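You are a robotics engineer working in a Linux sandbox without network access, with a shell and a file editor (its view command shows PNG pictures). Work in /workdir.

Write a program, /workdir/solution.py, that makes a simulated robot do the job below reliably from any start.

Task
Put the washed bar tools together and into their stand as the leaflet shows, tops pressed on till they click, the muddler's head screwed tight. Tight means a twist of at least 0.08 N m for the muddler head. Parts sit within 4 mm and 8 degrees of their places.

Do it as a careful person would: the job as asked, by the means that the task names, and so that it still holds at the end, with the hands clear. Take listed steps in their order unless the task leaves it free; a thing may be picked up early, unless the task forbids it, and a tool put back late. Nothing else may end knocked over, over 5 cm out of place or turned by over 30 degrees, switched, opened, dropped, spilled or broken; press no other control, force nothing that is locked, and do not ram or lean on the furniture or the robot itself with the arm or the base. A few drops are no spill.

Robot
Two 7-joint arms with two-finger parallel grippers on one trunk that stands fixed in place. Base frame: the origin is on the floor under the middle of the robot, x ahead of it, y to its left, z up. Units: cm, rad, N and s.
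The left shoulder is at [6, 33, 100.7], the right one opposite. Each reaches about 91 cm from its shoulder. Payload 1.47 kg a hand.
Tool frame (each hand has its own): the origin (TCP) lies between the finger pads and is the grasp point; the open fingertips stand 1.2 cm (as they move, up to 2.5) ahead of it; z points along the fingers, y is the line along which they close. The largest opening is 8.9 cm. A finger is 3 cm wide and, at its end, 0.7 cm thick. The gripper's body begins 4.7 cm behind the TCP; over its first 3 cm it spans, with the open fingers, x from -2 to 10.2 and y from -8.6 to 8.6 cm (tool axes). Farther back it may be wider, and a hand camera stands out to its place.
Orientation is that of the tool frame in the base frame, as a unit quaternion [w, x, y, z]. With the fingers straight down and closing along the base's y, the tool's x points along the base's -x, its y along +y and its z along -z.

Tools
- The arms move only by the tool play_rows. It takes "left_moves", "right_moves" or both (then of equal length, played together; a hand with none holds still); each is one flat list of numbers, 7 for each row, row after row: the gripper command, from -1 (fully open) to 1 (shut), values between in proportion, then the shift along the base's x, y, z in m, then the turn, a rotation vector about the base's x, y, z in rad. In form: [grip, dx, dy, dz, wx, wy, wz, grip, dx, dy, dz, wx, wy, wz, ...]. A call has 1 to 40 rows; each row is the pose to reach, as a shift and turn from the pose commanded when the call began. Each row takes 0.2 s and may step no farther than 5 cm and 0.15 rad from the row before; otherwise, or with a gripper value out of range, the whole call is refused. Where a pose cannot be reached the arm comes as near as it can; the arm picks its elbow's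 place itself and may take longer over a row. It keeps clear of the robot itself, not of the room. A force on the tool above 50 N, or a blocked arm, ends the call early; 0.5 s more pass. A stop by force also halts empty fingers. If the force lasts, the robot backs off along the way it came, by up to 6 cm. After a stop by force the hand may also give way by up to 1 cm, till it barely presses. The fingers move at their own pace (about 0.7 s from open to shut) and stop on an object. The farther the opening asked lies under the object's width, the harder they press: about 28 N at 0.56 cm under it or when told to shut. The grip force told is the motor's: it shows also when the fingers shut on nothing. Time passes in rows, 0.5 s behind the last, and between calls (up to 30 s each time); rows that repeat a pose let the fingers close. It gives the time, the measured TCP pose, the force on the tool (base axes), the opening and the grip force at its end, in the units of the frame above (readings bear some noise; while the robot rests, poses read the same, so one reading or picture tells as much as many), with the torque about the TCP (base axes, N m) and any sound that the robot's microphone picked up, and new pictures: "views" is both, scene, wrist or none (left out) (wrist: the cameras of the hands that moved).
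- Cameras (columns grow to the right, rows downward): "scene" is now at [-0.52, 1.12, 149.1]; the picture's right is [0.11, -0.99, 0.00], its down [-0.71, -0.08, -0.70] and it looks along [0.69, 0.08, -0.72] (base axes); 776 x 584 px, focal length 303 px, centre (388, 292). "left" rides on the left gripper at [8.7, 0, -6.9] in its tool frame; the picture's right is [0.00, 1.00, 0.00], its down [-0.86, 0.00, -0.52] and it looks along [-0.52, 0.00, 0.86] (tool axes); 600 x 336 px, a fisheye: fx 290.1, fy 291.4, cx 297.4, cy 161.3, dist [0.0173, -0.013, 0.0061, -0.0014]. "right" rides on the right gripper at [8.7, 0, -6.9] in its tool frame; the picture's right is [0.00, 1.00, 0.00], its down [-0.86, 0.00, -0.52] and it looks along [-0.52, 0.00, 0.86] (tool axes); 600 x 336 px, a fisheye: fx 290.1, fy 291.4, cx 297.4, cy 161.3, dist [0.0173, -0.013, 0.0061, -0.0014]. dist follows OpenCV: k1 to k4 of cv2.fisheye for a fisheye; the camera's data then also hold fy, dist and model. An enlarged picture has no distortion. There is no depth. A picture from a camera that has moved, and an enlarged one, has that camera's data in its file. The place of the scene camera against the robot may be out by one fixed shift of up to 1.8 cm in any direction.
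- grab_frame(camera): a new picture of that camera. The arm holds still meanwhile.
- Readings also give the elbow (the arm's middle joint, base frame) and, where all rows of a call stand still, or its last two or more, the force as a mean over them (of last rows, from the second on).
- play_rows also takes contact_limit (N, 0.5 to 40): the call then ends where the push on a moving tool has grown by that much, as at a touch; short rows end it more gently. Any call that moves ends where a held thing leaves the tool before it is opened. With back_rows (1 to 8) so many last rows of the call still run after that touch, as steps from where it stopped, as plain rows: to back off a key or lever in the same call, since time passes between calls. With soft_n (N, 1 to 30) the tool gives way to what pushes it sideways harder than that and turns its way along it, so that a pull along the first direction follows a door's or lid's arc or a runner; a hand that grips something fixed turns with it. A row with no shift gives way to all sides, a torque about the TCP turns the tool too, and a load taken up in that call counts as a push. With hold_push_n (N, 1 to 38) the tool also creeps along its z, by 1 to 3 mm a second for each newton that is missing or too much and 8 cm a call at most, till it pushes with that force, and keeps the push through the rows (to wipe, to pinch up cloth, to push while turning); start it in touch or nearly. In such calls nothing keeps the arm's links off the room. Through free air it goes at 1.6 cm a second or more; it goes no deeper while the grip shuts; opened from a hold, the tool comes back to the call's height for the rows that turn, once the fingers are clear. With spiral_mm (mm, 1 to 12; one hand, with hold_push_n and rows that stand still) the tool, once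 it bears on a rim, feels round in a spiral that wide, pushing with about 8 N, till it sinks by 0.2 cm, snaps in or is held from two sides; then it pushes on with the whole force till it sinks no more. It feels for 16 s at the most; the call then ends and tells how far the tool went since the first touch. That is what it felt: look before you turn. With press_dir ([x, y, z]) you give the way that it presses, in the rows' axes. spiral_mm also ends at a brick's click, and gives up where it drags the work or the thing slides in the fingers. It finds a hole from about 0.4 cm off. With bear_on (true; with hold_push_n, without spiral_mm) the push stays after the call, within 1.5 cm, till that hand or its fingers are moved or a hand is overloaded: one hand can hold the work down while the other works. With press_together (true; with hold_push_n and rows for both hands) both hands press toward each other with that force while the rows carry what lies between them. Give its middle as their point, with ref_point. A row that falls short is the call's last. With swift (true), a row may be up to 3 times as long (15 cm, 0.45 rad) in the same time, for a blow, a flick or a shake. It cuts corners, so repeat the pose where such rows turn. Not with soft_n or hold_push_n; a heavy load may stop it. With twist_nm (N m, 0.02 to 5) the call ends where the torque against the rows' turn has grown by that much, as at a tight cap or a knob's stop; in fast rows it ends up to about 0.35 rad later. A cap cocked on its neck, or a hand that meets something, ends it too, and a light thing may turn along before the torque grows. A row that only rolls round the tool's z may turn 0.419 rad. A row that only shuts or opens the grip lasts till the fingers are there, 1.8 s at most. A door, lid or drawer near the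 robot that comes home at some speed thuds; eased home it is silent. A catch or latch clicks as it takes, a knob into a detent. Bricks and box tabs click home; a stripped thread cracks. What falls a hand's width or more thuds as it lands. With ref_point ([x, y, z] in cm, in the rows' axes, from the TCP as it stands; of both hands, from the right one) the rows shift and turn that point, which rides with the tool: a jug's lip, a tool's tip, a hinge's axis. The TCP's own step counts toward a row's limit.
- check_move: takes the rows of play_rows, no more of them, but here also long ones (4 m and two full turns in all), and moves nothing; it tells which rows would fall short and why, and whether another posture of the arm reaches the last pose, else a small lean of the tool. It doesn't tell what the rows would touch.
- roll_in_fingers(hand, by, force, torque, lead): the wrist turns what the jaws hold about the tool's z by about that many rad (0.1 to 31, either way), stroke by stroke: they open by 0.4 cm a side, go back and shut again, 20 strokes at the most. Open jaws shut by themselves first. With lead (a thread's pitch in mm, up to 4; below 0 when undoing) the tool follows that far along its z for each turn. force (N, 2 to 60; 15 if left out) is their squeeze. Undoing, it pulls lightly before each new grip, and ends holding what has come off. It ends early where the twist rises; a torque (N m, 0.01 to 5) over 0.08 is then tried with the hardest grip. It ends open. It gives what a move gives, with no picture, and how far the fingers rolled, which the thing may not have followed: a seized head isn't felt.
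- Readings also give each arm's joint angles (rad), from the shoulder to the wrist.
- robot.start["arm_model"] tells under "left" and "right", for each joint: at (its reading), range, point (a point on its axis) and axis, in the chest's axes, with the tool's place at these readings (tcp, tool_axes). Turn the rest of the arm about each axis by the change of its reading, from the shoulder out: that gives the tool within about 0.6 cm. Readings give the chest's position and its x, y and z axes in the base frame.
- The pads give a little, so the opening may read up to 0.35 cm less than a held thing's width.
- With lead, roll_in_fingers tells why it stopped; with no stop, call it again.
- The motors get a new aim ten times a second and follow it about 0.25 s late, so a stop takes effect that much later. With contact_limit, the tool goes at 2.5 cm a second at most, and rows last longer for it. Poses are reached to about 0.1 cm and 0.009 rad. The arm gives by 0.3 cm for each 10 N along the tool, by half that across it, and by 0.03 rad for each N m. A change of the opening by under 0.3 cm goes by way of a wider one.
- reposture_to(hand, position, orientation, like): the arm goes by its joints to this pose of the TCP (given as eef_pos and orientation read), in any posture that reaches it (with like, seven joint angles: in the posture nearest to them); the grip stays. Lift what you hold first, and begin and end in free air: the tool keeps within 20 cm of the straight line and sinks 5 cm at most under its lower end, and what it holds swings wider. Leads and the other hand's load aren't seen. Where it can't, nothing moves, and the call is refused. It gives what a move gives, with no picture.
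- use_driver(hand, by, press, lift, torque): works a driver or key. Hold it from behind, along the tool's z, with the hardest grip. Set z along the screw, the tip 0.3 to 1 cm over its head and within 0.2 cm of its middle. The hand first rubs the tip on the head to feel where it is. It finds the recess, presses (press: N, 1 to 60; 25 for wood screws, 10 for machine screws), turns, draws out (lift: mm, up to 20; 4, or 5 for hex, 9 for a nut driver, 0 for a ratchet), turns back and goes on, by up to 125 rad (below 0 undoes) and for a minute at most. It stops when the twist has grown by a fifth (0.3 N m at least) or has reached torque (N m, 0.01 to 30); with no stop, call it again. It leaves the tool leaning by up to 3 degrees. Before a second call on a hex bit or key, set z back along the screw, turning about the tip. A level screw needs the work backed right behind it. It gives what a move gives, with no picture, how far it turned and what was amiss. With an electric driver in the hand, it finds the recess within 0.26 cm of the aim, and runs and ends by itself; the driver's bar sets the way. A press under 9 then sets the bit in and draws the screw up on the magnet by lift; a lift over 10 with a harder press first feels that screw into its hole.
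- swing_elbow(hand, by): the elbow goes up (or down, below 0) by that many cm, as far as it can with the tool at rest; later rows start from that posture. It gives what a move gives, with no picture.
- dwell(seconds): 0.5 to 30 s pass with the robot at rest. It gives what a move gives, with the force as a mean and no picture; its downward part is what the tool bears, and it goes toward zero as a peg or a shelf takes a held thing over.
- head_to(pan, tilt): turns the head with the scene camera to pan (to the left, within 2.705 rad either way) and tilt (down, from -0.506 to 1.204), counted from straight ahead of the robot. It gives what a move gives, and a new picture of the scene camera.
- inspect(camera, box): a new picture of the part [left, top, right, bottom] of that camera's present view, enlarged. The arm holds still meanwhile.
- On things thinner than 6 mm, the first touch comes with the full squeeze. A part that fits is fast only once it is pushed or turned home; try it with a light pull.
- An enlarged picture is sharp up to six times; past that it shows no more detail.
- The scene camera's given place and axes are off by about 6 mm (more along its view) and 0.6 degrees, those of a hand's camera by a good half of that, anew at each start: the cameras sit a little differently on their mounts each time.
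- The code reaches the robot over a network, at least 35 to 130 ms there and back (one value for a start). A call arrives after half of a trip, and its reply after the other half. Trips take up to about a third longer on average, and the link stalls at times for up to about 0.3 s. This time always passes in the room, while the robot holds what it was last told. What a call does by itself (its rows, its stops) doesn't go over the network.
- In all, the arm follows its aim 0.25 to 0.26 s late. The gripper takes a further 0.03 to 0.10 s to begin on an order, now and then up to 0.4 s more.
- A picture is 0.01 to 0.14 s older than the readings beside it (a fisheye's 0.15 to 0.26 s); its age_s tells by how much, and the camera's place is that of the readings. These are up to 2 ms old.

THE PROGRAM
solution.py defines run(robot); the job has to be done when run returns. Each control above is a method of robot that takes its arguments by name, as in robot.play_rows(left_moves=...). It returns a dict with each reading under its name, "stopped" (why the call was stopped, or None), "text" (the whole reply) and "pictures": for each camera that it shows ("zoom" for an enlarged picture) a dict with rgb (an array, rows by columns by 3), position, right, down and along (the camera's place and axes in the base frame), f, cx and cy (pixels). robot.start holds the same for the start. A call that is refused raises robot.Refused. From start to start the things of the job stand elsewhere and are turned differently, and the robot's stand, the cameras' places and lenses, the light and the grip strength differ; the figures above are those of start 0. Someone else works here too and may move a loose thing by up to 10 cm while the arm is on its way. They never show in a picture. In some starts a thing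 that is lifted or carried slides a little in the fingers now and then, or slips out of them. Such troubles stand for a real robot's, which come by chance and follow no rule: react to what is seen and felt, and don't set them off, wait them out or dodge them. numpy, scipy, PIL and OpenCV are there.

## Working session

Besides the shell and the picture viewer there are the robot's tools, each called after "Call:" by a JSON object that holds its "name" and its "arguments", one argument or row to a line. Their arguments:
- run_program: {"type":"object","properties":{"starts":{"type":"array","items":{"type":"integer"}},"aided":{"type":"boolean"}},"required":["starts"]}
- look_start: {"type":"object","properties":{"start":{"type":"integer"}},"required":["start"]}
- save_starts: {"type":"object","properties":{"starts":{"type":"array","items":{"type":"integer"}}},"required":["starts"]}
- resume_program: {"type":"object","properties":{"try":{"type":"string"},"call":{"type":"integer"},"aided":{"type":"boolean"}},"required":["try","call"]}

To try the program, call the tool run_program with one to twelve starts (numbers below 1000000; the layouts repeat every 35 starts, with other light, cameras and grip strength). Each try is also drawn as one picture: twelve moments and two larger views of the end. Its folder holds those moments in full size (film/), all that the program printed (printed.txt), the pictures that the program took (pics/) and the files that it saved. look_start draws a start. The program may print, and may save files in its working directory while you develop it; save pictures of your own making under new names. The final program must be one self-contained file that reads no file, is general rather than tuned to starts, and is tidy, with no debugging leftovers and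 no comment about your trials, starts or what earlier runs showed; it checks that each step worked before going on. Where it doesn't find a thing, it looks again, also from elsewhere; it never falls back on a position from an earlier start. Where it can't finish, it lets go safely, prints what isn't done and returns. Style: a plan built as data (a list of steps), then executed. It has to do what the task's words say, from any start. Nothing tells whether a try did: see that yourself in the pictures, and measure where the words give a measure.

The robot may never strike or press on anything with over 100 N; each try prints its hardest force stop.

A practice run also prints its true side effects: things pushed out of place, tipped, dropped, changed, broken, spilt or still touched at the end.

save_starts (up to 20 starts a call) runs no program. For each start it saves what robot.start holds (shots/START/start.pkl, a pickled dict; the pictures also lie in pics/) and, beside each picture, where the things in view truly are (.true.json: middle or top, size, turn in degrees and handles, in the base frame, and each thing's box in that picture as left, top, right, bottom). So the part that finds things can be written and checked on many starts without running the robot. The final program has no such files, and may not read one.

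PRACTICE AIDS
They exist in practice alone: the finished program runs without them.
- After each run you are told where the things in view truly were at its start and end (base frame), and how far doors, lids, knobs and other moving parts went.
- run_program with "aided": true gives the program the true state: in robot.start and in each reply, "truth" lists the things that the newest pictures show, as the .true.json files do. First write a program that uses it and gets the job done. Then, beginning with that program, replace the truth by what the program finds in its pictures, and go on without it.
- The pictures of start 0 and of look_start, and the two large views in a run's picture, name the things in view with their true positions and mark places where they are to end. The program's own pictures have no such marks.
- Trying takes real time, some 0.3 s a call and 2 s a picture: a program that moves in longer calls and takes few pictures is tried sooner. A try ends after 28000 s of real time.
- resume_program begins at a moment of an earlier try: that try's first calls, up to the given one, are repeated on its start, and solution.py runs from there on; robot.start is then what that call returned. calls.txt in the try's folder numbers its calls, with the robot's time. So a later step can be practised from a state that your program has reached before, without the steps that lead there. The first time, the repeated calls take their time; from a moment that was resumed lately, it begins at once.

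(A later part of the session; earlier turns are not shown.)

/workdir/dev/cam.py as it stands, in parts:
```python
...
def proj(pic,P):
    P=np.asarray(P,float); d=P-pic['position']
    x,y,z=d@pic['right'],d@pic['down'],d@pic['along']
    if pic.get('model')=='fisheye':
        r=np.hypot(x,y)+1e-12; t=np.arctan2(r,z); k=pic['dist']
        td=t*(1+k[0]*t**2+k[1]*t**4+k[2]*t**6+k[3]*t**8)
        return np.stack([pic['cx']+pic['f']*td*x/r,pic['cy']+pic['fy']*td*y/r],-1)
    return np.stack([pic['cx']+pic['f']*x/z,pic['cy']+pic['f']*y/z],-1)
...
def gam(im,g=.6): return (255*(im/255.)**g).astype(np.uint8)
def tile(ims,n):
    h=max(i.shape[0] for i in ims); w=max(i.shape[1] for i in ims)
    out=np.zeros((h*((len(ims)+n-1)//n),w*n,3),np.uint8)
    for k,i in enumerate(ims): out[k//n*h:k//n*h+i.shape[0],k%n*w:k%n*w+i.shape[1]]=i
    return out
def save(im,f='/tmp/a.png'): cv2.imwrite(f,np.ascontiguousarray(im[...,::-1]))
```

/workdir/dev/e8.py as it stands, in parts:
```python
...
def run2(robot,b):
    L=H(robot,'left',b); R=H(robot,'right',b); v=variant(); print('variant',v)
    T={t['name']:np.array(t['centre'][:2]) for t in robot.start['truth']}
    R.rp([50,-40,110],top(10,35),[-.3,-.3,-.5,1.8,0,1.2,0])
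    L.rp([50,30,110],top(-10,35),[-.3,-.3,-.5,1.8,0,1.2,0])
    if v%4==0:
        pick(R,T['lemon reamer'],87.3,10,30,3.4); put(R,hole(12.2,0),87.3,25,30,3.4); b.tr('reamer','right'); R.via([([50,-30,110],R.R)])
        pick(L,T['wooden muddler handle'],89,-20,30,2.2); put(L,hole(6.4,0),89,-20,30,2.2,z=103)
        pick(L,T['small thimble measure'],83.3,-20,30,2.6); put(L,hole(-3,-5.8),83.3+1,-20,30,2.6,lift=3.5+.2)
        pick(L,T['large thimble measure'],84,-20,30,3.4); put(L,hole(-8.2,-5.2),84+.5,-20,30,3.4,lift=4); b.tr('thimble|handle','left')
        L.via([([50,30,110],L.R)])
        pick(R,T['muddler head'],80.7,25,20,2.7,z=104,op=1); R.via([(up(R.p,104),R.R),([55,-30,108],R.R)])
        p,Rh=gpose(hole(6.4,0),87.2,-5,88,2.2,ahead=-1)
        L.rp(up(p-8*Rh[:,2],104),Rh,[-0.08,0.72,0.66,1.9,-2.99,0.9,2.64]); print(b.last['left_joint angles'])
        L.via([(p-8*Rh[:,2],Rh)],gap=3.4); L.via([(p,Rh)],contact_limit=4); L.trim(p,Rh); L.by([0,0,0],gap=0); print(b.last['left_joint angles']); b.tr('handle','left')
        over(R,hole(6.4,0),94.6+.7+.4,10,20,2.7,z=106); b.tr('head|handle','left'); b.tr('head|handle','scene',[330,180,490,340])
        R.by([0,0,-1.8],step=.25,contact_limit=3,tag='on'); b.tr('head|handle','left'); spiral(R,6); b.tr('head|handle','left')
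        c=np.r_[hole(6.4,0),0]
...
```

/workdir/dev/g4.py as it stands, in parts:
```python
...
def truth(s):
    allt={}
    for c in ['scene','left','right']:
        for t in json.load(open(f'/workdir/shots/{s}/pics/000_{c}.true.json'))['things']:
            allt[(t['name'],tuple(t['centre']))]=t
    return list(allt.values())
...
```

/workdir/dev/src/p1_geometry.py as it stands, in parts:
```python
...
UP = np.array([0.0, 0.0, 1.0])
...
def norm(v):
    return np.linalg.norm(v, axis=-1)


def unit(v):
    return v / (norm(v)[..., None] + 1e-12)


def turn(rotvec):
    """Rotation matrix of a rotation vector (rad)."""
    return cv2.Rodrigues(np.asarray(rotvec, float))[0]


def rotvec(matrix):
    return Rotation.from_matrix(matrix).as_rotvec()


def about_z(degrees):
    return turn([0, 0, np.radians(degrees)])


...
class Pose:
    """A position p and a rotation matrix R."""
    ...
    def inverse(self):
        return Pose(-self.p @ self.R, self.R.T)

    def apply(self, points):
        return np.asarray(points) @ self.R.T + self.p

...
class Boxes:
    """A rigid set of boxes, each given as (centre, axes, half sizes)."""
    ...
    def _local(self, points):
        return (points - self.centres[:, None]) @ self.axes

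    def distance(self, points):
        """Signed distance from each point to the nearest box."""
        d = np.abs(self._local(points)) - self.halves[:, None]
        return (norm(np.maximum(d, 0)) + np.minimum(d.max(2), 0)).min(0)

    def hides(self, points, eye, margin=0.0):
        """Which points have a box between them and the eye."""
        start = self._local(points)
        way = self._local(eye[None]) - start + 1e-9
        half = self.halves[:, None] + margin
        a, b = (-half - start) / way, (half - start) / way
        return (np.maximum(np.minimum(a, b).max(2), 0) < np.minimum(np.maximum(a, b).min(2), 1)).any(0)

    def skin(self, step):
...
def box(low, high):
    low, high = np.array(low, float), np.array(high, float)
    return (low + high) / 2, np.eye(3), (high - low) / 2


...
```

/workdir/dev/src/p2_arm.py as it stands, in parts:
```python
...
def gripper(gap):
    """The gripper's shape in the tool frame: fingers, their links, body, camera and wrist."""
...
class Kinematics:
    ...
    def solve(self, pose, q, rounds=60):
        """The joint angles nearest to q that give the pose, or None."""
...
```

View /tmp/a.png

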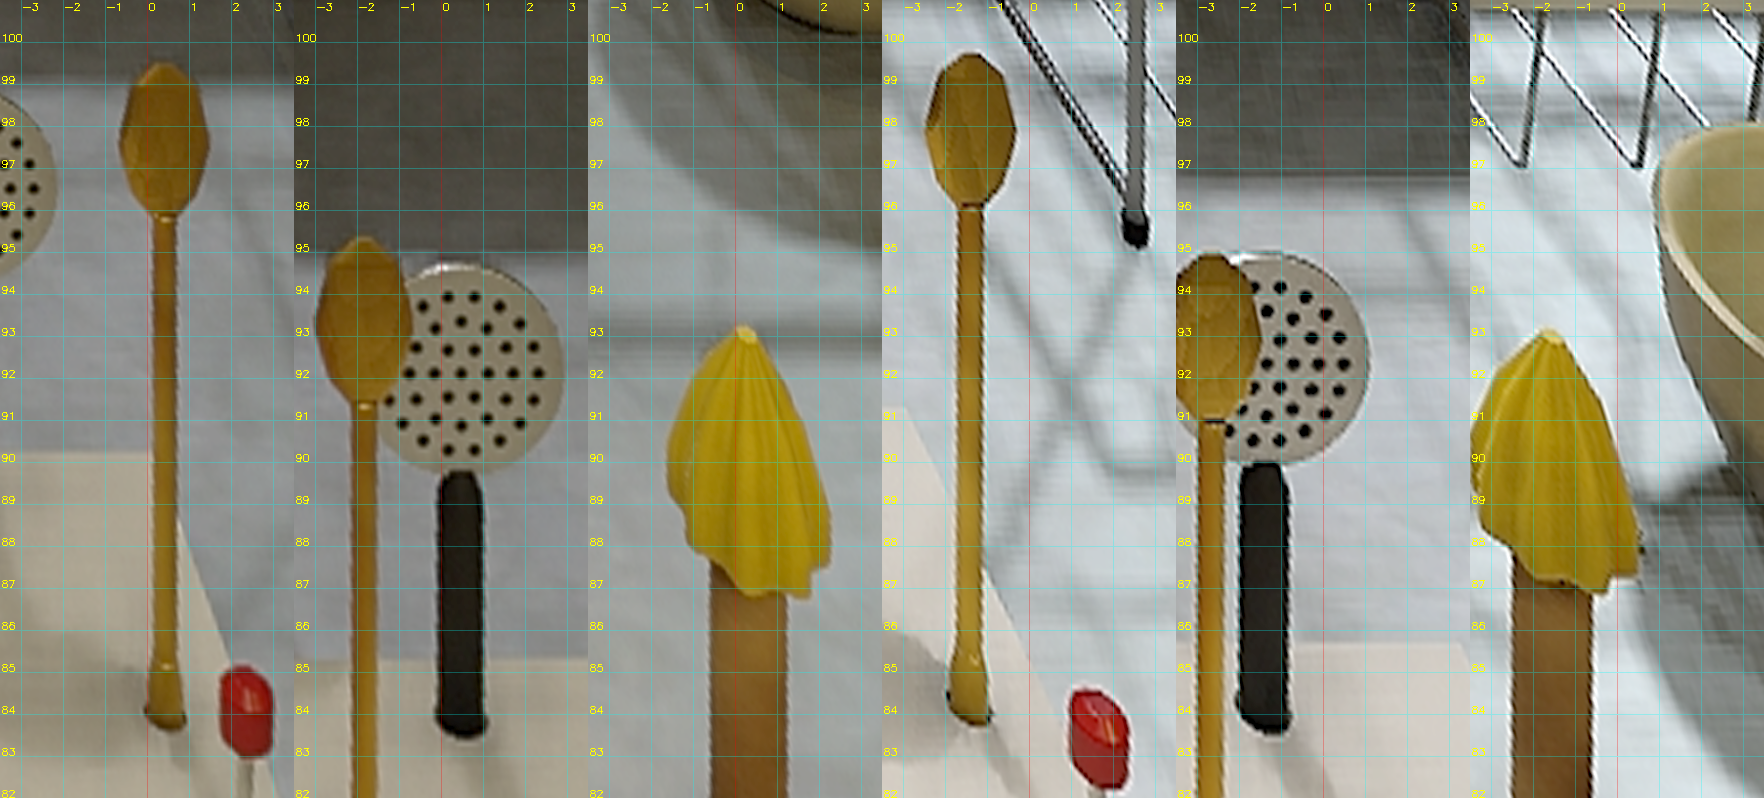

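```bash
cd /workdir/dev/src; cat > p3_shapes.py <<'E'

# --------------------------------------------------------------------------
# The shapes of the things
# --------------------------------------------------------------------------

COUNTER = 80.0
BLOCK_HEIGHT = 4.0


def circle(radius, step):
    """Unit vectors round the z axis, about step apart at this radius."""
    a = np.linspace(0, 2 * np.pi, int(2 * np.pi * radius / step) + 6, endpoint=False)
    return np.c_[np.cos(a), np.sin(a), np.zeros_like(a)]


class Turned:
    """A turned part: its profile (height, radius) from the foot up, the circles that show on it,
    its colours as (from height, to height, name) and a flat blade (middle height, half width, half height).
    """

    def __init__(self, profile, rings, colours, blade=None):
        self.z, self.r = np.array([(0, 0), *profile, (profile[-1][0], 0)], float).T
        self.rings, self.colours, self.blade = rings, colours, blade
        self.normals = unit(np.c_[np.diff(self.z), -np.diff(self.r)])
        self.length = blade[0] + blade[2] if blade else self.z[-1]
        self.radius = max(self.r.max(), blade[1] if blade else 0)
        self.skin, self.skin_normals = self._surface(0.45)

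    def radius_at(self, z):
        return np.interp(z, self.z[1:-1], self.r[1:-1], left=0, right=0)

    def _blade_rim(self, step):
        middle, half_width, half_height = self.blade
        c = circle(half_height, step)
        zeros = c[:, 2]
        return (np.c_[zeros, half_width * c[:, 0], middle + half_height * c[:, 1]],
                unit(np.c_[zeros, -half_width * c[:, 1], half_height * c[:, 0]]))

    def _surface(self, step):
        points, normals = [], []
        for z0, z1, r0, r1, (out, up) in zip(self.z, self.z[1:], self.r, self.r[1:], self.normals):
            for t in np.linspace(0, 1, int(np.hypot(z1 - z0, r1 - r0) / step) + 1, endpoint=False):
                r = r0 + t * (r1 - r0)
                c = circle(r, step)
                points.append(r * c + (z0 + t * (z1 - z0)) * UP)
                normals.append(out * c + up * UP)
        if self.blade:
            rim, middle = self._blade_rim(step)[0], self.blade[0] * UP
            for scale, side in ((1, 1), (1, -1), (0.7, 1), (0.7, -1), (0.35, 1), (0.35, -1)):
                points.append(middle + scale * (rim - middle))
                normals.append(np.tile([side, 0.0, 0.0], (len(rim), 1)))
        return np.vstack(points), np.vstack(normals)

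    def edges(self, eye, step):
        """Points on the edges that show from the eye, and the edges' directions."""
        points, tangents = [], []
        reach, facing = np.hypot(eye[0], eye[1]) + 1e-9, np.arctan2(eye[1], eye[0])
        for z0, z1, r0, r1, (out, up) in zip(self.z, self.z[1:], self.r, self.r[1:], self.normals):
            cosine = (r0 - up * (eye[2] - z0) / out) / reach if out > 1e-6 else 2
            if abs(cosine) < 1:
                n = int(np.hypot(z1 - z0, r1 - r0) / step) + 1
                t = (np.arange(n)[:, None] + 0.5) / n
                for a in (facing + np.arccos(cosine), facing - np.arccos(cosine)):
                    c = np.array([np.cos(a), np.sin(a), 0])
                    a0, a1 = r0 * c + z0 * UP, r1 * c + z1 * UP
                    points.append(a0 + t * (a1 - a0))
                    tangents.append(np.tile(unit(a1 - a0), (n, 1)))
        corners = [(z, r) for z, r in zip(self.z[1:-1], self.r[1:-1])]
        for i, (z, r) in enumerate(corners + [ring for ring in self.rings if ring not in corners]):
            c = circle(r, step)
            if (z, r) not in self.rings:
                front = [out * (c @ eye - r) + up * (eye[2] - z) > 0 for out, up in self.normals[i:i + 2]]
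                c = c[front[0] != front[1]]
            points.append(r * c + z * UP)
            tangents.append(np.c_[-c[:, 1], c[:, 0], c[:, 2]])
        if self.blade:
            rim, along = self._blade_rim(step)
            points.append(rim)
            tangents.append(along)
        points, tangents = np.vstack(points), np.vstack(tangents)
        shown = ~self.hides(points, eye, -0.05)
        return points[shown], tangents[shown]

    def hides(self, points, eye, margin=0.0):
        """Which points have this part between them and the eye."""
        way = unit(eye - points) + 1e-9
        t = (self.z[1:-1] - points[:, 2:]) / way[:, 2:]
        crossings = points[:, None, :2] + t[..., None] * way[:, None, :2]
        hidden = ((t > 0.1) & (norm(crossings) < self.r[1:-1] + margin)).any(1)
        t = -(points[:, :2] * way[:, :2]).sum(1) / (way[:, :2] ** 2).sum(1)
        nearest = points + t[:, None] * way
        radius = self.radius_at(nearest[:, 2])
        hidden |= (t > 0.05) & (radius > 0) & (norm(nearest[:, :2]) < radius + margin)
        if self.blade:
            middle, half_width, half_height = self.blade
            t = -points[:, 0] / way[:, 0]
            on = points + t[:, None] * way - middle * UP
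            hidden |= (t > 0.1) & (np.hypot(on[:, 1] / (half_width + margin), on[:, 2] / (half_height + margin)) < 1)
        return hidden


Hole = namedtuple('Hole', 'x y radius')


class Block:
    """A block with holes in its top; the origin lies in the top, x points away from the robot."""

    def __init__(self, low, high, holes, floor):
        self.low, self.high, self.floor = np.array(low), np.array(high), floor - BLOCK_HEIGHT
        self.holes = {name: Hole(*hole) for name, hole in holes.items()}
        self.solid = Boxes([box([*low, -BLOCK_HEIGHT], [*high, 0])])
        skin = self.solid.skin(0.7)
        self.skin = skin[skin[:, 2] > -BLOCK_HEIGHT + 0.1]

    def seat(self, name):
        """The pose of a part that stands in the hole of this name."""
        hole = self.holes[name]
        return Pose([hole.x, hole.y, self.floor])

    def edges(self, eye, step):
        points, tangents = [], []
        for hole in self.holes.values():
            c = circle(hole.radius, step)
            points.append(hole.radius * c + [hole.x, hole.y, 0])
            tangents.append(np.c_[-c[:, 1], c[:, 0], c[:, 2]])
        (x0, y0), (x1, y1) = self.low, self.high
        corners = np.array([[x0, y0, 0], [x1, y0, 0], [x1, y1, 0], [x0, y1, 0]])
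        for a, b in zip(corners, np.roll(corners, 1, 0)):
            t = np.linspace(0.02, 0.98, int(norm(b - a) / step / 2))[:, None]
            points.append(a + t * (b - a))
            tangents.append(np.tile(unit(b - a), (len(t), 1)))
        return np.vstack(points), np.vstack(tangents)

    def hides(self, points, eye, margin=0.0):
        return self.solid.hides(points, eye, -0.03)


SHAPES = {
    'stand': Block((-8.2, -14.6), (7.8, 11.0), floor=0.8, holes={
        'body': (3.4, 7.2, 2.6), 'julep': (6, 0, 0.66), 'stirrer 1': (6, -6.8, 0.5), 'stirrer 2': (6, -12.2, 0.5),
        'bottle': (0, 0, 2.0), 'handle': (0, -6.4, 1.2), 'reamer': (0, -12.2, 0.95),
        'large thimble': (-5.2, 8.2, 1.8), 'small thimble': (-5.8, 3.0, 1.4), 'pick 1': (-6.2, -2.0, 0.265),
        'pick 2': (-6.2, -5.6, 0.265), 'pick 3': (-6.2, -9.2, 0.265), 'pick 4': (-6.2, -12.8, 0.265)}),
    'rack': Block((-24.5, -5.5), (2.5, 5.5), floor=0.6, holes={
        'julep': (0, 0, 0.66), 'stirrer 1': (-6, 3.5, 0.5), 'stirrer 2': (-6, -3.5, 0.5),
        'pick 1': (-16.9, 3.5, 0.265), 'pick 2': (-16.9, -3.5, 0.265), 'pick 3': (-11.5, 3.5, 0.265),
        'pick 4': (-11.5, -3.5, 0.265), 'pourer': (-22.4, 3.5, 0.68), 'spare': (-22.4, -3.5, 0.95)}),
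    'body': Turned([(0, 2.25), (9.8, 2.85)], [(9.8, 2.85)], [(1, 9.5, 'brass')]),
    'top': Turned([(0, 2.55), (0.85, 2.6), (0.9, 2.85), (1.5, 2.85), (2.3, 2.65), (3.0, 2.3), (3.7, 1.27), (5.1, 1.27)],
                  [(5.1, 1.27)], [(1, 5.2, 'brass')]),
    'cap': Turned([(0, 1.6), (2.0, 1.6), (2.1, 1.5)], [(2.1, 1.5)], [(0.3, 2.2, 'brass')]),
    'bottle': Turned([(0, 1.9), (5.7, 1.9), (6.8, 1.6), (7.6, 1.05), (9.6, 1.05)],
                     [(3.3, 1.9), (5.7, 1.9), (9.6, 1.05), (9.6, 0.72)],
                     [(0.3, 3.1, 'red glass'), (3.5, 5.5, 'cream'), (5.9, 9.5, 'red glass')]),
    'pourer': Turned([(0, 0.55), (1.6, 0.58), (1.601, 1.02), (2.6, 1.02), (2.601, 0.38), (4.9, 0.2)],
                     [(2.6, 1.02), (4.9, 0.2)], [(1.7, 5, 'steel')]),
    'handle': Turned([(0, 1.1), (12.4, 1.1), (12.401, 0.39), (13.8, 0.39)], [(12.4, 1.1), (13.8, 0.39)],
                     [(0.5, 12, 'dark wood')]),
    'head': Turned([(0, 1.35), (2.55, 1.35)], [(2.55, 1.35)], [(0.3, 2.7, 'cream')]),
    'reamer': Turned([(0, 0.83), (8, 0.83), (8.001, 1.62), (9.2, 1.62), (11.3, 1.05), (12.6, 0.2)], [],
                     [(0.5, 7.5, 'wood'), (8.2, 12.4, 'yellow')]),
    'large thimble': Turned([(0, 1.7), (6.6, 1.7)], [(6.6, 1.7)], [(0.5, 6.5, 'steel')]),
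    'small thimble': Turned([(0, 1.3), (5.4, 1.3)], [(5.4, 1.3)], [(0.5, 5.3, 'steel')]),
    'pick': Turned([(0, 0.16), (7.8, 0.16), (7.801, 0.3), (8.1, 0.6), (8.7, 0.6), (9, 0.3)], [], [(7.9, 9.1, 'red')]),
    'stirrer': Turned([(0, 0.4), (4.1, 0.4), (4.5, 0.28), (15.2, 0.28)], [], [(0.5, 18.5, 'brass')],
                      blade=(16.9, 1.05, 1.8)),
    'julep': Turned([(0, 0.57), (8.5, 0.57), (9, 0.4)], [], [(0.5, 8.5, 'black')], blade=(11.5, 2.5, 2.5)),
}


class Thing:
    """A named thing and where it is believed to be (None while that is unknown)."""

    def __init__(self, name, pose=None):
        self.name, self.pose = name, pose
        self.kind = name.rstrip(' 1234')
        self.shape = SHAPES[self.kind]

    @property
    def middle(self):
        return self.pose.apply(self.shape.length / 2 * UP)

    def cloud(self):
        return self.pose.apply(self.shape.skin)

E
cat > p4_vision.py <<'E'

# --------------------------------------------------------------------------
# Pictures, and fitting shapes to them
# --------------------------------------------------------------------------

Match = namedtuple('Match', 'view points normals targets')
Fit = namedtuple('Fit', 'pose score')


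def nudge(x):
    """The small motion of six numbers: a shift and a rotation vector."""
    return Pose(x[:3], turn(x[3:]))


def sample(image, uv):
    flat = uv.reshape(-1, 2).astype(np.float32)
    rows = -(-len(flat) // 1000) or 1
    grid = np.resize(flat, (rows, 1000, 2)) if len(flat) else np.zeros((1, 1000, 2), np.float32)
    values = cv2.remap(image, grid, None, cv2.INTER_LINEAR, borderMode=cv2.BORDER_REPLICATE)
    return values.reshape(rows * 1000, -1)[:len(flat)].reshape(*uv.shape[:-1], -1 if len(flat) else 3)


class Camera:
    """A camera, and the correction to its stated place."""

    def __init__(self, name, doubt):
        self.name = name
        self.doubt = np.array([doubt] * 3 + [0.012] * 3)
        self.mount = Pose()


class View:
    """A picture, where it was taken from, and the grippers that may stand in it."""

    def __init__(self, picture, camera, grippers):
        self.camera, self.grippers = camera, grippers
        u, _, vt = np.linalg.svd(np.column_stack([picture['right'], picture['down'], picture['along']]))
        self.stated = Pose(picture['position'], u @ vt)
        self.f = np.array([picture['f'], picture.get('fy', picture['f'])])
        self.centre = np.array([picture['cx'], picture['cy']])
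        self.fisheye = picture['dist'] if picture.get('model') == 'fisheye' else None
        self.size = np.array(picture['rgb'].shape[1::-1])
        self.rgb = np.asarray(picture['rgb'], np.float32)
        self.image = cv2.GaussianBlur(np.sqrt(self.rgb / self.rgb.mean() + 0.02), (0, 0), 0.8)
        self._grain = {}

    @property
    def pose(self):
        return self.stated @ self.camera.mount

    def project(self, points, pose=None):
        q = (pose or self.pose).local(points)
        if self.fisheye is None:
            return self.centre + self.f * q[..., :2] / np.maximum(q[..., 2:], 1e-3)
        r = norm(q[..., :2]) + 1e-9
        a = np.arctan2(r, q[..., 2])
        bent = a * np.polyval([*self.fisheye[::-1], 1], a * a)
        return self.centre + self.f * q[..., :2] * (bent / r)[..., None]

    def inside(self, uv, border=2):
        return ((uv > border) & (uv < self.size - 1 - border)).all(-1)

    def pixel_size(self, point):
        return norm(point - self.pose.p) / self.f[0]

    def clear(self, points, others):
        """Which points lie in the picture with no gripper or other thing in front of them."""
        eye = self.pose.p
        shown = self.inside(self.project(points))
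        for pose, boxes in self.grippers:
            if shown.any():
                shown[shown] = ~boxes.hides(pose.local(points[shown]), pose.local(eye), 0.03)
        for other in others:
            if shown.any():
                shown[shown] = ~other.shape.hides(other.pose.local(points[shown]), other.pose.local(eye), 0.05)
        return shown

    def grain(self, blur):
        """The way edges run at each pixel, as a vector of twice their angle; short where they are faint."""
        if blur not in self._grain:
            gx, gy = (cv2.Sobel(self.image, cv2.CV_32F, *d, scale=1 / 8) for d in ((1, 0), (0, 1)))
            xx, yy, xy = (cv2.GaussianBlur(a.sum(2), (0, 0), blur) for a in (gx * gx, gy * gy, gx * gy))
            self._grain[blur] = np.dstack([xx - yy, 2 * xy]) / (xx + yy + 0.02 ** 2)[..., None]
        return self._grain[blur]

    def outline(self, shape, pose, others=(), spacing=3.0):
        """Points on a shape's edges that show here (shape's frame), their pixels and normals."""
        step = max(spacing * self.pixel_size(pose.p), 0.05)
        local, tangents = shape.edges(pose.local(self.pose.p), step)
        points = pose.apply(local)
        uv = self.project(points)
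        along = self.project(points + step * tangents @ pose.R.T) - uv
        keep = self.clear(points, others) & (norm(along) > 0.2 * spacing)
        return local[keep], uv[keep], unit(along[keep])[:, ::-1] * [1, -1]

    def support(self, shape, pose, others=(), blur=0.6):
        """How well each point of a shape's outline is borne out, from -1 to 1."""
        _, uv, normals = self.outline(shape, pose, others)
        return (sample(self.grain(blur), uv)[:, :2] * doubled(normals)).sum(1)

    def match(self, shape, pose, reach, others=()):
        """Pair the points of a shape's outline with edges in the picture within reach (cm)."""
        local, uv, normals = self.outline(shape, pose, others)
        width = max(reach / self.pixel_size(pose.p), 1.5)
        offsets = np.arange(-np.ceil(width) - 1, np.ceil(width) + 1.1, 0.5)
        across = uv[:, None] + offsets[:, None] * normals[:, None]
        sideways = (normals[:, ::-1] * [1, -1])[:, None]
        colours = sum(sample(self.image, across + s * sideways) for s in (-1.2, 0, 1.2)) / 3
        slope = norm(np.gradient(colours, 0.5, axis=1))
        before, here, after = slope[:, :-2], slope[:, 1:-1], slope[:, 2:]
        merit = here / (here + 0.04) * np.exp(-0.7 * (offsets[1:-1] / width) ** 2)
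        merit *= (here >= before) & (here >= after) & (here > 0.012)
        at = (np.arange(len(uv)), merit.argmax(1))
        fine = (before[at] - after[at]) / (before[at] + after[at] - 2 * here[at] - 1e-9) / 4
        targets = (uv * normals).sum(1) + offsets[1:-1][at[1]] + fine
        found = merit[at] > 0
        return Match(self, local[found], normals[found], targets[found])


def doubled(normals):
    x, y = normals.T
    return np.c_[x * x - y * y, 2 * x * y]


def misfit(match, pose, camera_pose=None):
    uv = match.view.project(pose.apply(match.points), camera_pose)
    return (uv * match.normals).sum(1) - match.targets


def settle(residuals, x, doubt):
    """Robust least squares (pixels); doubt is each unknown's prior spread about 0, and 0 fixes it."""
    x, free = x.copy(), np.flatnonzero(doubt)
    r = residuals(x)
    if len(r) < 8:
        return x
    J = np.column_stack([(residuals(x + 1e-4 * np.eye(len(x))[i]) - r) / 1e-4 for i in free])
    step, stiffness = np.zeros(len(free)), (3.0 / doubt[free]) ** 2
    for _ in range(6):
        e = r + J @ step
        weights = 1 / (1 + (e / max(1.5 * np.median(np.abs(e)), 0.4)) ** 2) ** 1.5
        step = -np.linalg.solve((J.T * weights) @ J + np.diag(stiffness), (J.T * weights) @ r + stiffness * x[free])
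    x[free] += step
    return x


def mean_support(shape, pose, views, others=()):
    """A shape's support over several views; few visible points count for little."""
    values = [view.support(shape, pose, others) for view in views]
    weights = np.array([len(v) / (len(v) + 30) for v in values])
    return sum(w * v.mean() for w, v in zip(weights, values) if len(v)) / max(weights.sum(), 0.4)


def fit(shape, pose, views, doubt, reaches=(0.4, 0.25, 0.12, 0.06), others=(), frame=None):
    """Move a shape till its edges lie on those in the views.

    doubt gives the freedom along and about (rad) the axes of frame, by default the base's at the shape's foot.
    """
    frame = frame or Pose(pose.p)
    rest, x, doubt = frame.inverse() @ pose, np.zeros(6), np.array(doubt, float)
    for reach in reaches:
        matches = [view.match(shape, frame @ nudge(x) @ rest, reach, others) for view in views]
        x = settle(lambda v: np.concatenate([misfit(m, frame @ nudge(v) @ rest) for m in matches]), x, doubt)
    pose = frame @ nudge(x) @ rest
    return Fit(pose, mean_support(shape, pose, views, others))


def scan(view, shape, pose, shifts, others=(), blur=1.5, spacing=5.0):
    """The support for a shape at pose plus each of the shifts, which should be small against its distance."""
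    local, _, normals = view.outline(shape, pose, others, spacing)
    if len(local) < 10:
        return np.zeros(len(shifts))
    uv = view.project(pose.apply(local) + shifts[:, None])
    votes = (sample(view.grain(blur), uv) * doubled(normals)).sum(2) * view.inside(uv)
    return votes.sum(1) / (len(local) + 8)


def square(half, step):
    """Level shifts that fill a square."""
    a = np.arange(-half + step / 2, half, step)
    return np.array([(x, y, 0) for x in a for y in a])


def calibrate(things, views, reaches, others=()):
    """Find together where the blocks stand and how the cameras sit on their mounts."""
    cameras = list({view.camera.name: view.camera for view in views}.values())
    starts = [thing.pose for thing in things] + [camera.mount for camera in cameras]
    doubt = np.concatenate([[2, 2, 0.1, 0, 0, 0.1]] * len(things) + [camera.doubt for camera in cameras])

    def put(x):
        poses = [start @ nudge(part) for start, part in zip(starts, x.reshape(-1, 6))]
        for thing, pose in zip(things, poses):
            thing.pose = pose
        for camera, pose in zip(cameras, poses[len(things):]):
            camera.mount = pose

    def residuals(x):
        put(x)
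        return np.concatenate([misfit(match, thing.pose) for thing, match in matches])

    x = np.zeros(len(doubt))
    for reach in reaches:
        matches = []
        for thing, view in itertools.product(things, views):
            pose = thing.pose
            if reach > 0.3:
                shifts = square(reach, 0.1)
                pose = pose + shifts[scan(view, thing.shape, pose, shifts, others, spacing=8).argmax()]
            matches.append((thing, view.match(thing.shape, pose, min(reach, 0.25), others)))
        x = settle(residuals, x, doubt)
        put(x)

E
cd ..; cat > lib.py <<'E'
import glob,pickle,sys,time
for f in sorted(glob.glob('/workdir/dev/src/p*.py')): exec(compile(open(f).read(),f,'exec'))
from cam import tile,save,gam,grid
np.set_printoptions(linewidth=200,suppress=True,precision=3)
TN={'brass shaker body':'body','bitters bottle':'bottle','wooden muddler handle':'handle','large thimble measure':'large thimble','small thimble measure':'small thimble','brass stirrer':'stirrer','cocktail pick':'pick','julep strainer':'julep','lemon reamer':'reamer','brass strainer top':'top','brass shaker cap':'cap','muddler head':'head'}
def qpose(st,h):
    w,x,y,z=st[h+'_orientation']; return Pose(st[h+'_eef_pos'],Rotation.from_quat([x,y,z,w]).as_matrix())
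def load(run):
    L=pickle.load(open(f'/workdir/runs/{run}/log.pkl','rb')); C={'scene':Camera('scene',1.5),'left':Camera('left',.4),'right':Camera('right',.4)}; V=[]
    for e in L:
        g=[(qpose(e['state'],h),gripper(e['state'][h+'_finger_gap'])) for h in('left','right')] if e['state'] else []
        v=View(e['pic'],C[e['cam']],g); v.tag=e['tag']; v.truth=e['truth']; v.state=e['state']; V.append(v)
    return V,C
def truths(s):
    from g4 import truth
    out=[]
    for t in truth(s):
        k=TN[t['name']]; out.append(Thing(k,Pose([*t['centre'][:2],t['foot_top_z'][0]],about_z(t['yaw']+90 if k in('stirrer','julep') else 0))))
    return out
def draw(v,things,others=(),sc=1,col=(0,255,0),g=.7):
    im=gam(np.clip(v.rgb,0,255),g)
    if sc!=1: im=cv2.resize(im,None,fx=sc,fy=sc,interpolation=cv2.INTER_CUBIC)
    for t in things:
        _,uv,_=v.outline(t.shape,t.pose,[o for o in others if o is not t])
        for u in (uv+.5)*sc-.5: im[int(round(u[1])),int(round(u[0]))]=col
    return im
def crop(v,t,others=(),n=300,pad=1.25):
    uv=v.project(t.cloud()); c=(uv.min(0)+uv.max(0))/2; h=(uv.max(0)-uv.min(0)).max()/2*pad+3; sc=n/2/h
    M=np.array([[sc,0,n/2-sc*c[0]],[0,sc,n/2-sc*c[1]]]); im=cv2.warpAffine(gam(np.clip(v.rgb,0,255),.7),M,(n,n),flags=cv2.INTER_CUBIC)
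    for u in v.outline(t.shape,t.pose,[o for o in others if o is not t])[1]*sc+M[:,2]: cv2.circle(im,(int(u[0]*16),int(u[1]*16)),10,(0,255,0),-1,cv2.LINE_AA,4)
    return im
S0={0:(71.4,6.8),1:(60.2,5.6),2:(66,6),3:(61.6,-1.8),4:(72,-4),5:(71.2,6.2),6:(66.2,2.8),7:(70.2,-9.2),8:(61.8,3.4),9:(66.4,7.8)}
E
cat > t6.py <<'E'
from lib import *
out={}
for s in range(10):
    V,C=load(f'011_start{s}'); t0=time.time()
    st=Thing('stand',Pose([*S0[s],84])); W=[v for v in V if v.tag in('cal','half')]
    calibrate([st],W,(2.,.6,.25,.12,.06,.06))
    res=[misfit(v.match(st.shape,st.pose,.06),st.pose) for v in W]
    print(s,st.pose.p,'%.2f'%st.pose.yaw,'%.1fs'%(time.time()-t0),np.array([np.median(np.abs(r)) for r in res]).round(2),'%.2f'%mean_support(st.shape,st.pose,W),*[np.r_[c.mount.p,np.degrees(rotvec(c.mount.R))].round(1) for c in C.values()])
    out[s]=(st.pose.p,st.pose.R,{k:(c.mount.p,c.mount.R) for k,c in C.items()})
pickle.dump(out,open('cal011.pkl','wb'))
T=truths(s); save(tile([draw(v,T+[st],T+[st]) for v in V[1:3]+[V[4],V[11]]],2))
E
python3 t6.py
```

```text
0 [71.316  6.785 84.002] 0.33 1.1s [0.27 0.3   nan  nan  nan  nan  nan  nan] 0.97 [-0.   0.3  0.3  0.2 -0.   0.1] [0. 0. 0. 0. 0. 0.] [0. 0. 0. 0. 0. 0.]
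1 [60.751  5.868 83.998] 0.02 0.8s [0.16 0.17  nan  nan  nan  nan  nan  nan] 0.96 [ 0.2 -0.1 -0.5  0.2 -0.2  0.3] [0. 0. 0. 0. 0. 0.] [0. 0. 0. 0. 0. 0.]
2 [65.798  5.924 84.001] -0.27 0.8s [0.19 0.25  nan  nan  nan  nan  nan  nan] 0.97 [-0.   0.1  0.3 -0.1  0.  -0.1] [0. 0. 0. 0. 0. 0.] [0. 0. 0. 0. 0. 0.]
3 [61.803 -2.058 84.003] 0.19 0.9s [0.1  0.12  nan  nan  nan  nan  nan  nan] 0.96 [-0.1  0.6  0.4  0.4  0.2 -0.2] [0. 0. 0. 0. 0. 0.] [0. 0. 0. 0. 0. 0.]
4 [70.685 -4.129 84.005] -0.35 0.8s [0.17 0.2   nan  nan  nan  nan  nan  nan] 0.96 [-0.1  0.3  1.3 -0.4  0.2 -0.2] [0. 0. 0. 0. 0. 0.] [0. 0. 0. 0. 0. 0.]
5 [71.821  6.209 84.001] 0.03 0.7s [0.24 0.27  nan  nan  nan  nan  nan  nan] 0.96 [ 0.   0.3 -0.2  0.4  0.  -0. ] [0. 0. 0. 0. 0. 0.] [0. 0. 0. 0. 0. 0.]
6 [65.929  2.734 84.004] -0.03 0.8s [0.12 0.15  nan  nan  nan  nan  nan  nan] 0.94 [-0.   0.5  0.7  0.2 -0.  -0. ] [0. 0. 0. 0. 0. 0.] [0. 0. 0. 0. 0. 0.]
7 [70.269 -9.007 84.003] 0.08 0.8s [0.11 0.13  nan  nan  nan  nan  nan  nan] 0.96 [ 0.1  0.4  0.4  0.3 -0.1  0.2] [0. 0. 0. 0. 0. 0.] [0. 0. 0. 0. 0. 0.]
8 [61.658  3.189 84.001] 0.21 0.9s [0.17 0.22  nan  nan  nan  nan  nan  nan] 0.94 [-0.1  0.2  0.3  0.   0.1 -0.2] [0. 0. 0. 0. 0. 0.] [0. 0. 0. 0. 0. 0.]
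9 [65.49   7.652 84.004] 0.10 0.7s [0.31 0.28  nan  nan  nan  nan  nan  nan] 0.96 [-0.1  0.3  1.  -0.3 -0.  -0. ] [0. 0. 0. 0. 0. 0.] [0. 0. 0. 0. 0. 0.]
numpy/_core/fromnumeric.py:3860: RuntimeWarning: Mean of empty slice.
  return _methods._mean(a, axis=axis, dtype=dtype,
numpy/_core/_methods.py:144: RuntimeWarning: invalid value encountered in scalar divide
  ret = ret.dtype.type(ret / rcount)
```

View /tmp/a.png

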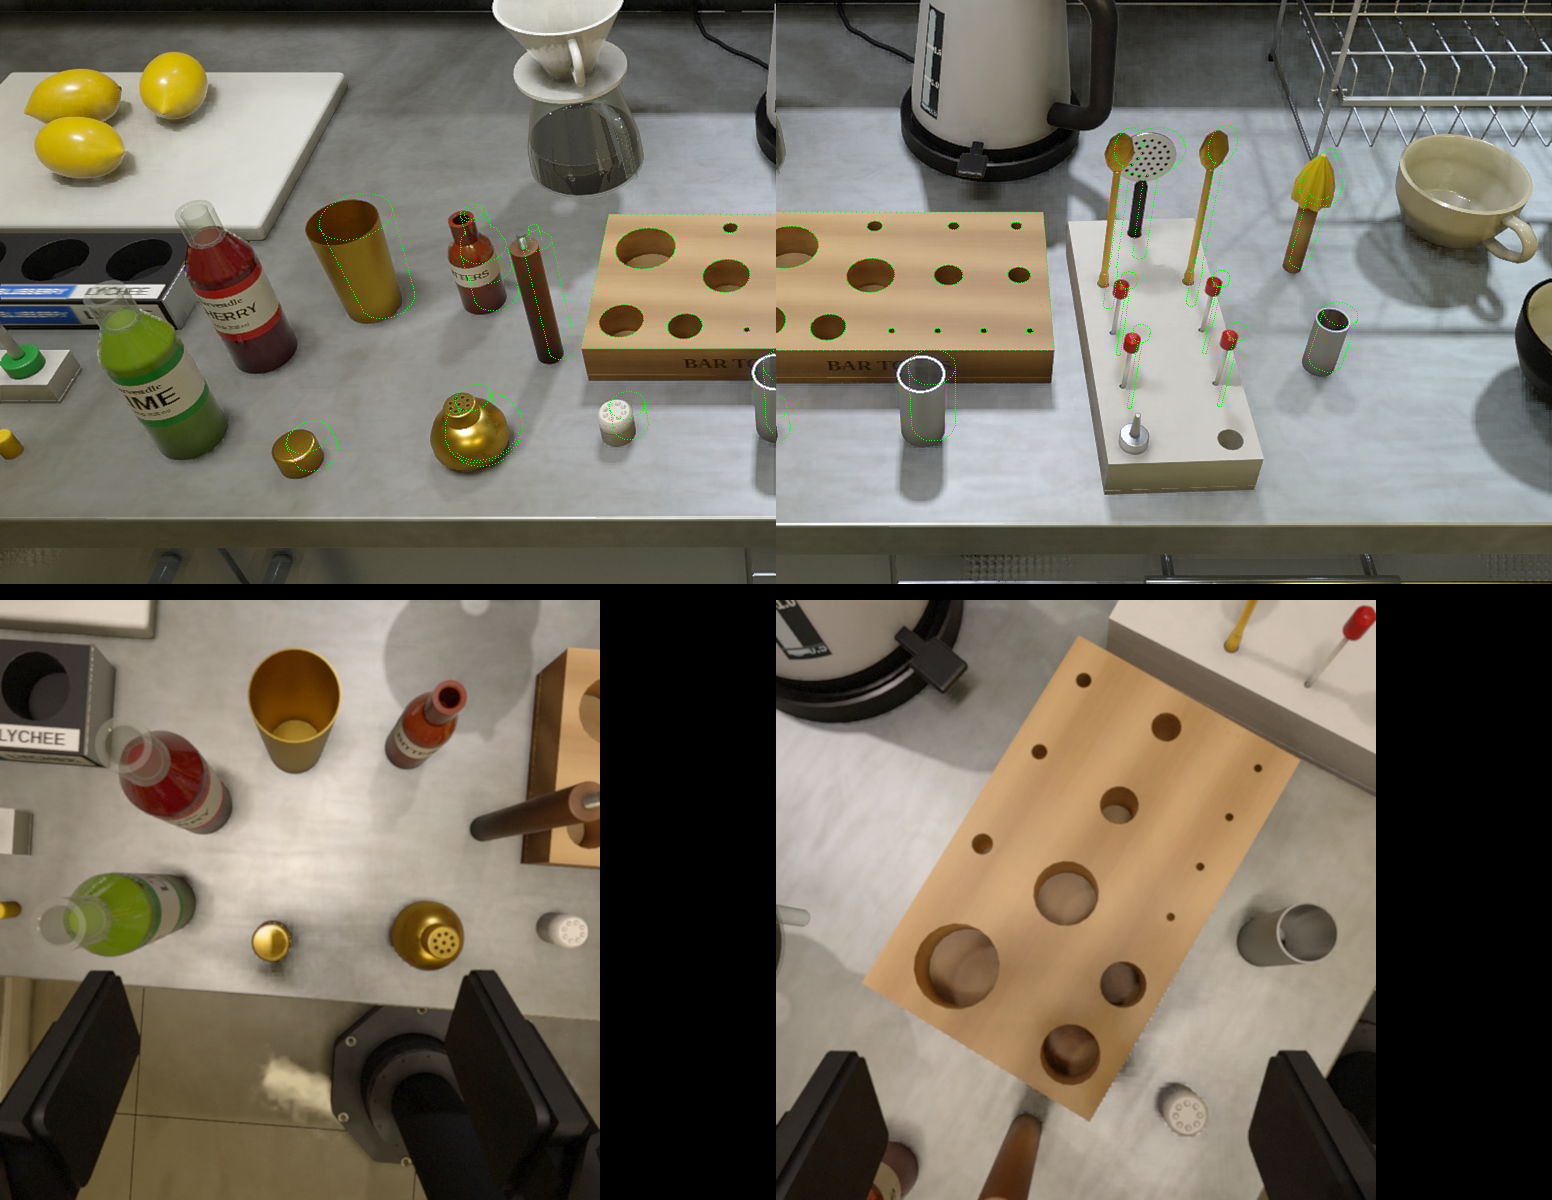

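```bash
cd /workdir/dev; python3 - <<'E'
import re
f='src/p1_geometry.py'; s=open(f).read()
s=s.replace('''        """Which points have a box between them and the eye."""
        start = self._local(points)
        way = self._local(eye[None]) - start + 1e-9
        half = self.halves[:, None] + margin
        a, b = (-half - start) / way, (half - start) / way
        return (np.maximum(np.minimum(a, b).max(2), 0) < np.minimum(np.maximum(a, b).min(2), 1)).any(0)
''','''        """Which points have a box between them and the eye; the eye's own housing does not count."""
        start, end = self._local(points), self._local(eye[None])
        half = self.halves[:, None] + margin
        a, b = (-half - start) / (end - start + 1e-9), (half - start) / (end - start + 1e-9)
        crossed = np.maximum(np.minimum(a, b).max(2), 0) < np.minimum(np.maximum(a, b).min(2), 1)
        return (crossed & (np.abs(end) > half + 1).any(2)).any(0)
''')
open(f,'w').write(s)
E
cat >> t6.py <<'E'
V,C=load('011_start9'); st=Thing('stand',Pose(*out[9][:2]))
for k in C: C[k].mount=Pose(*out[9][2][k])
for v in V[3:11]+V[14:22]:
    m=v.match(st.shape,st.pose,.2)
    if len(m.points)>100: print(v.tag,len(m.points),np.linalg.lstsq(m.normals,-misfit(m,st.pose).clip(-1.5,1.5),rcond=None)[0].round(2),end='; ')
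E
python3 t6.py
```

```text
0 [71.214  6.819 83.949] 0.10 2.2s [0.26 0.3  0.14 0.14 0.13 0.32 0.28 0.33] 0.96 [-0.1  0.4  0.3  0.2  0.   0.2] [0.  0.2 0.  0.2 0.3 0.1] [-0.  -0.3 -0.1  0.3 -0.3 -0.3]
1 [61.249  6.765 83.954] 0.13 2.5s [0.16 0.17 0.39 0.44 0.56 0.23 0.34 0.24] 0.95 [-0.5 -0.4 -0.1  0.2 -0.4  0.2] [-0.1  0.1  0.2 -0.2  0.2 -0.2] [ 0.4  0.3  0.3 -0.2 -0.1  0.3]
2 [66.241  6.84  83.99 ] -0.08 2.4s [0.18 0.25 0.27 0.14 0.18 0.28 0.18 0.31] 0.96 [-0.7 -0.2  0.6 -0.1 -0.1 -0.2] [-0.   0.2 -0.8 -0.  -0.  -0. ] [ 0.1 -0.4 -0.3  0.1  0.1 -0. ]
3 [61.196 -3.235 83.996] -0.19 2.4s [0.1  0.12 0.19 0.25 0.22 0.29 0.21 0.14] 0.96 [ 0.6  1.  -0.   0.4  0.5  0. ] [-0.1  0.2 -0.  -0.   0.1 -0. ] [ 0.3 -0.1 -0.4  0.2 -0.2 -0.2]
4 [71.201 -3.12  84.026] -0.03 2.4s [0.17 0.2  0.24 0.18 0.19 0.68 0.26 0.27] 0.96 [-0.7  0.   1.7 -0.3 -0.1 -0.4] [ 0.   0.1 -0.5  0.3  0.4  0.1] [-0.4 -0.3  0.8  0.  -0.1  0. ]
5 [71.171  6.815 83.962] 0.21 2.1s [0.26 0.26 0.31 0.32 0.3  0.24 0.38 0.24] 0.96 [-0.4  0.8 -0.6  0.4 -0.1 -0.1] [-0.4  0.3 -0.5 -0.1 -0.2 -0.1] [-0.2  0.1  0.4 -0.2 -0.3 -0. ]
6 [66.215  1.763 83.977] -0.03 1.9s [0.12 0.15 0.15 0.16 0.21 0.12 0.11 0.17] 0.96 [ 0.8  0.3  0.9  0.2  0.1 -0. ] [-0.2  0.1 -0.1 -0.3  0.1 -0.1] [-0.2  0.1 -0.4 -0.2 -0.3  0. ]
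7 [71.226 -8.205 83.955] 0.11 2.1s [0.11 0.12 0.17 0.17 0.19 0.2  0.23 0.17] 0.96 [-0.6 -0.2  1.1  0.3 -0.2  0.2] [ 0.2 -0.2  0.4 -0.2  0.   0.1] [-0.1 -0.4 -0.  -0.1 -0.4 -0. ]
8 [61.214  1.767 83.913] 0.16 2.1s [0.17 0.22 0.21 0.19 0.25 0.15 0.18 0.21] 0.95 [ 1.   0.5 -0.   0.   0.3 -0.1] [ 0.1  0.1 -0.6 -0.1  0.2  0. ] [-0.1  0.1 -0.  -0.1 -0.1  0.2]
9 [66.183  6.781 83.976] -0.07 1.9s [0.32 0.27 0.46 0.36 0.34 0.19 0.27 0.18] 0.95 [ 0.5 -0.2  1.4 -0.3  0.2  0.1] [ 0.2 -0.2  0.3 -0.2 -0.6  0.2] [ 0.4  0.1  0.6 -0.2  0.2  0.2]
raw 336 [-0.54 -0.14]; raw 314 [-0.13 -0.17]; raw 404 [-0.15 -0.26]; over 453 [0.28 0.16]; raw 329 [-0.48 -0.35]; over 476 [-0.26  0.12]; raw 246 [-0.1  -0.31]; over 128 [ 0.02 -0.07]; raw 324 [-0.02 -0.55]; raw 405 [-0.41 -0.46]; over 500 [-0.14 -0.15]; raw 317 [-0.44 -0.41]; over 488 [-0.15 -0.03]; 
```

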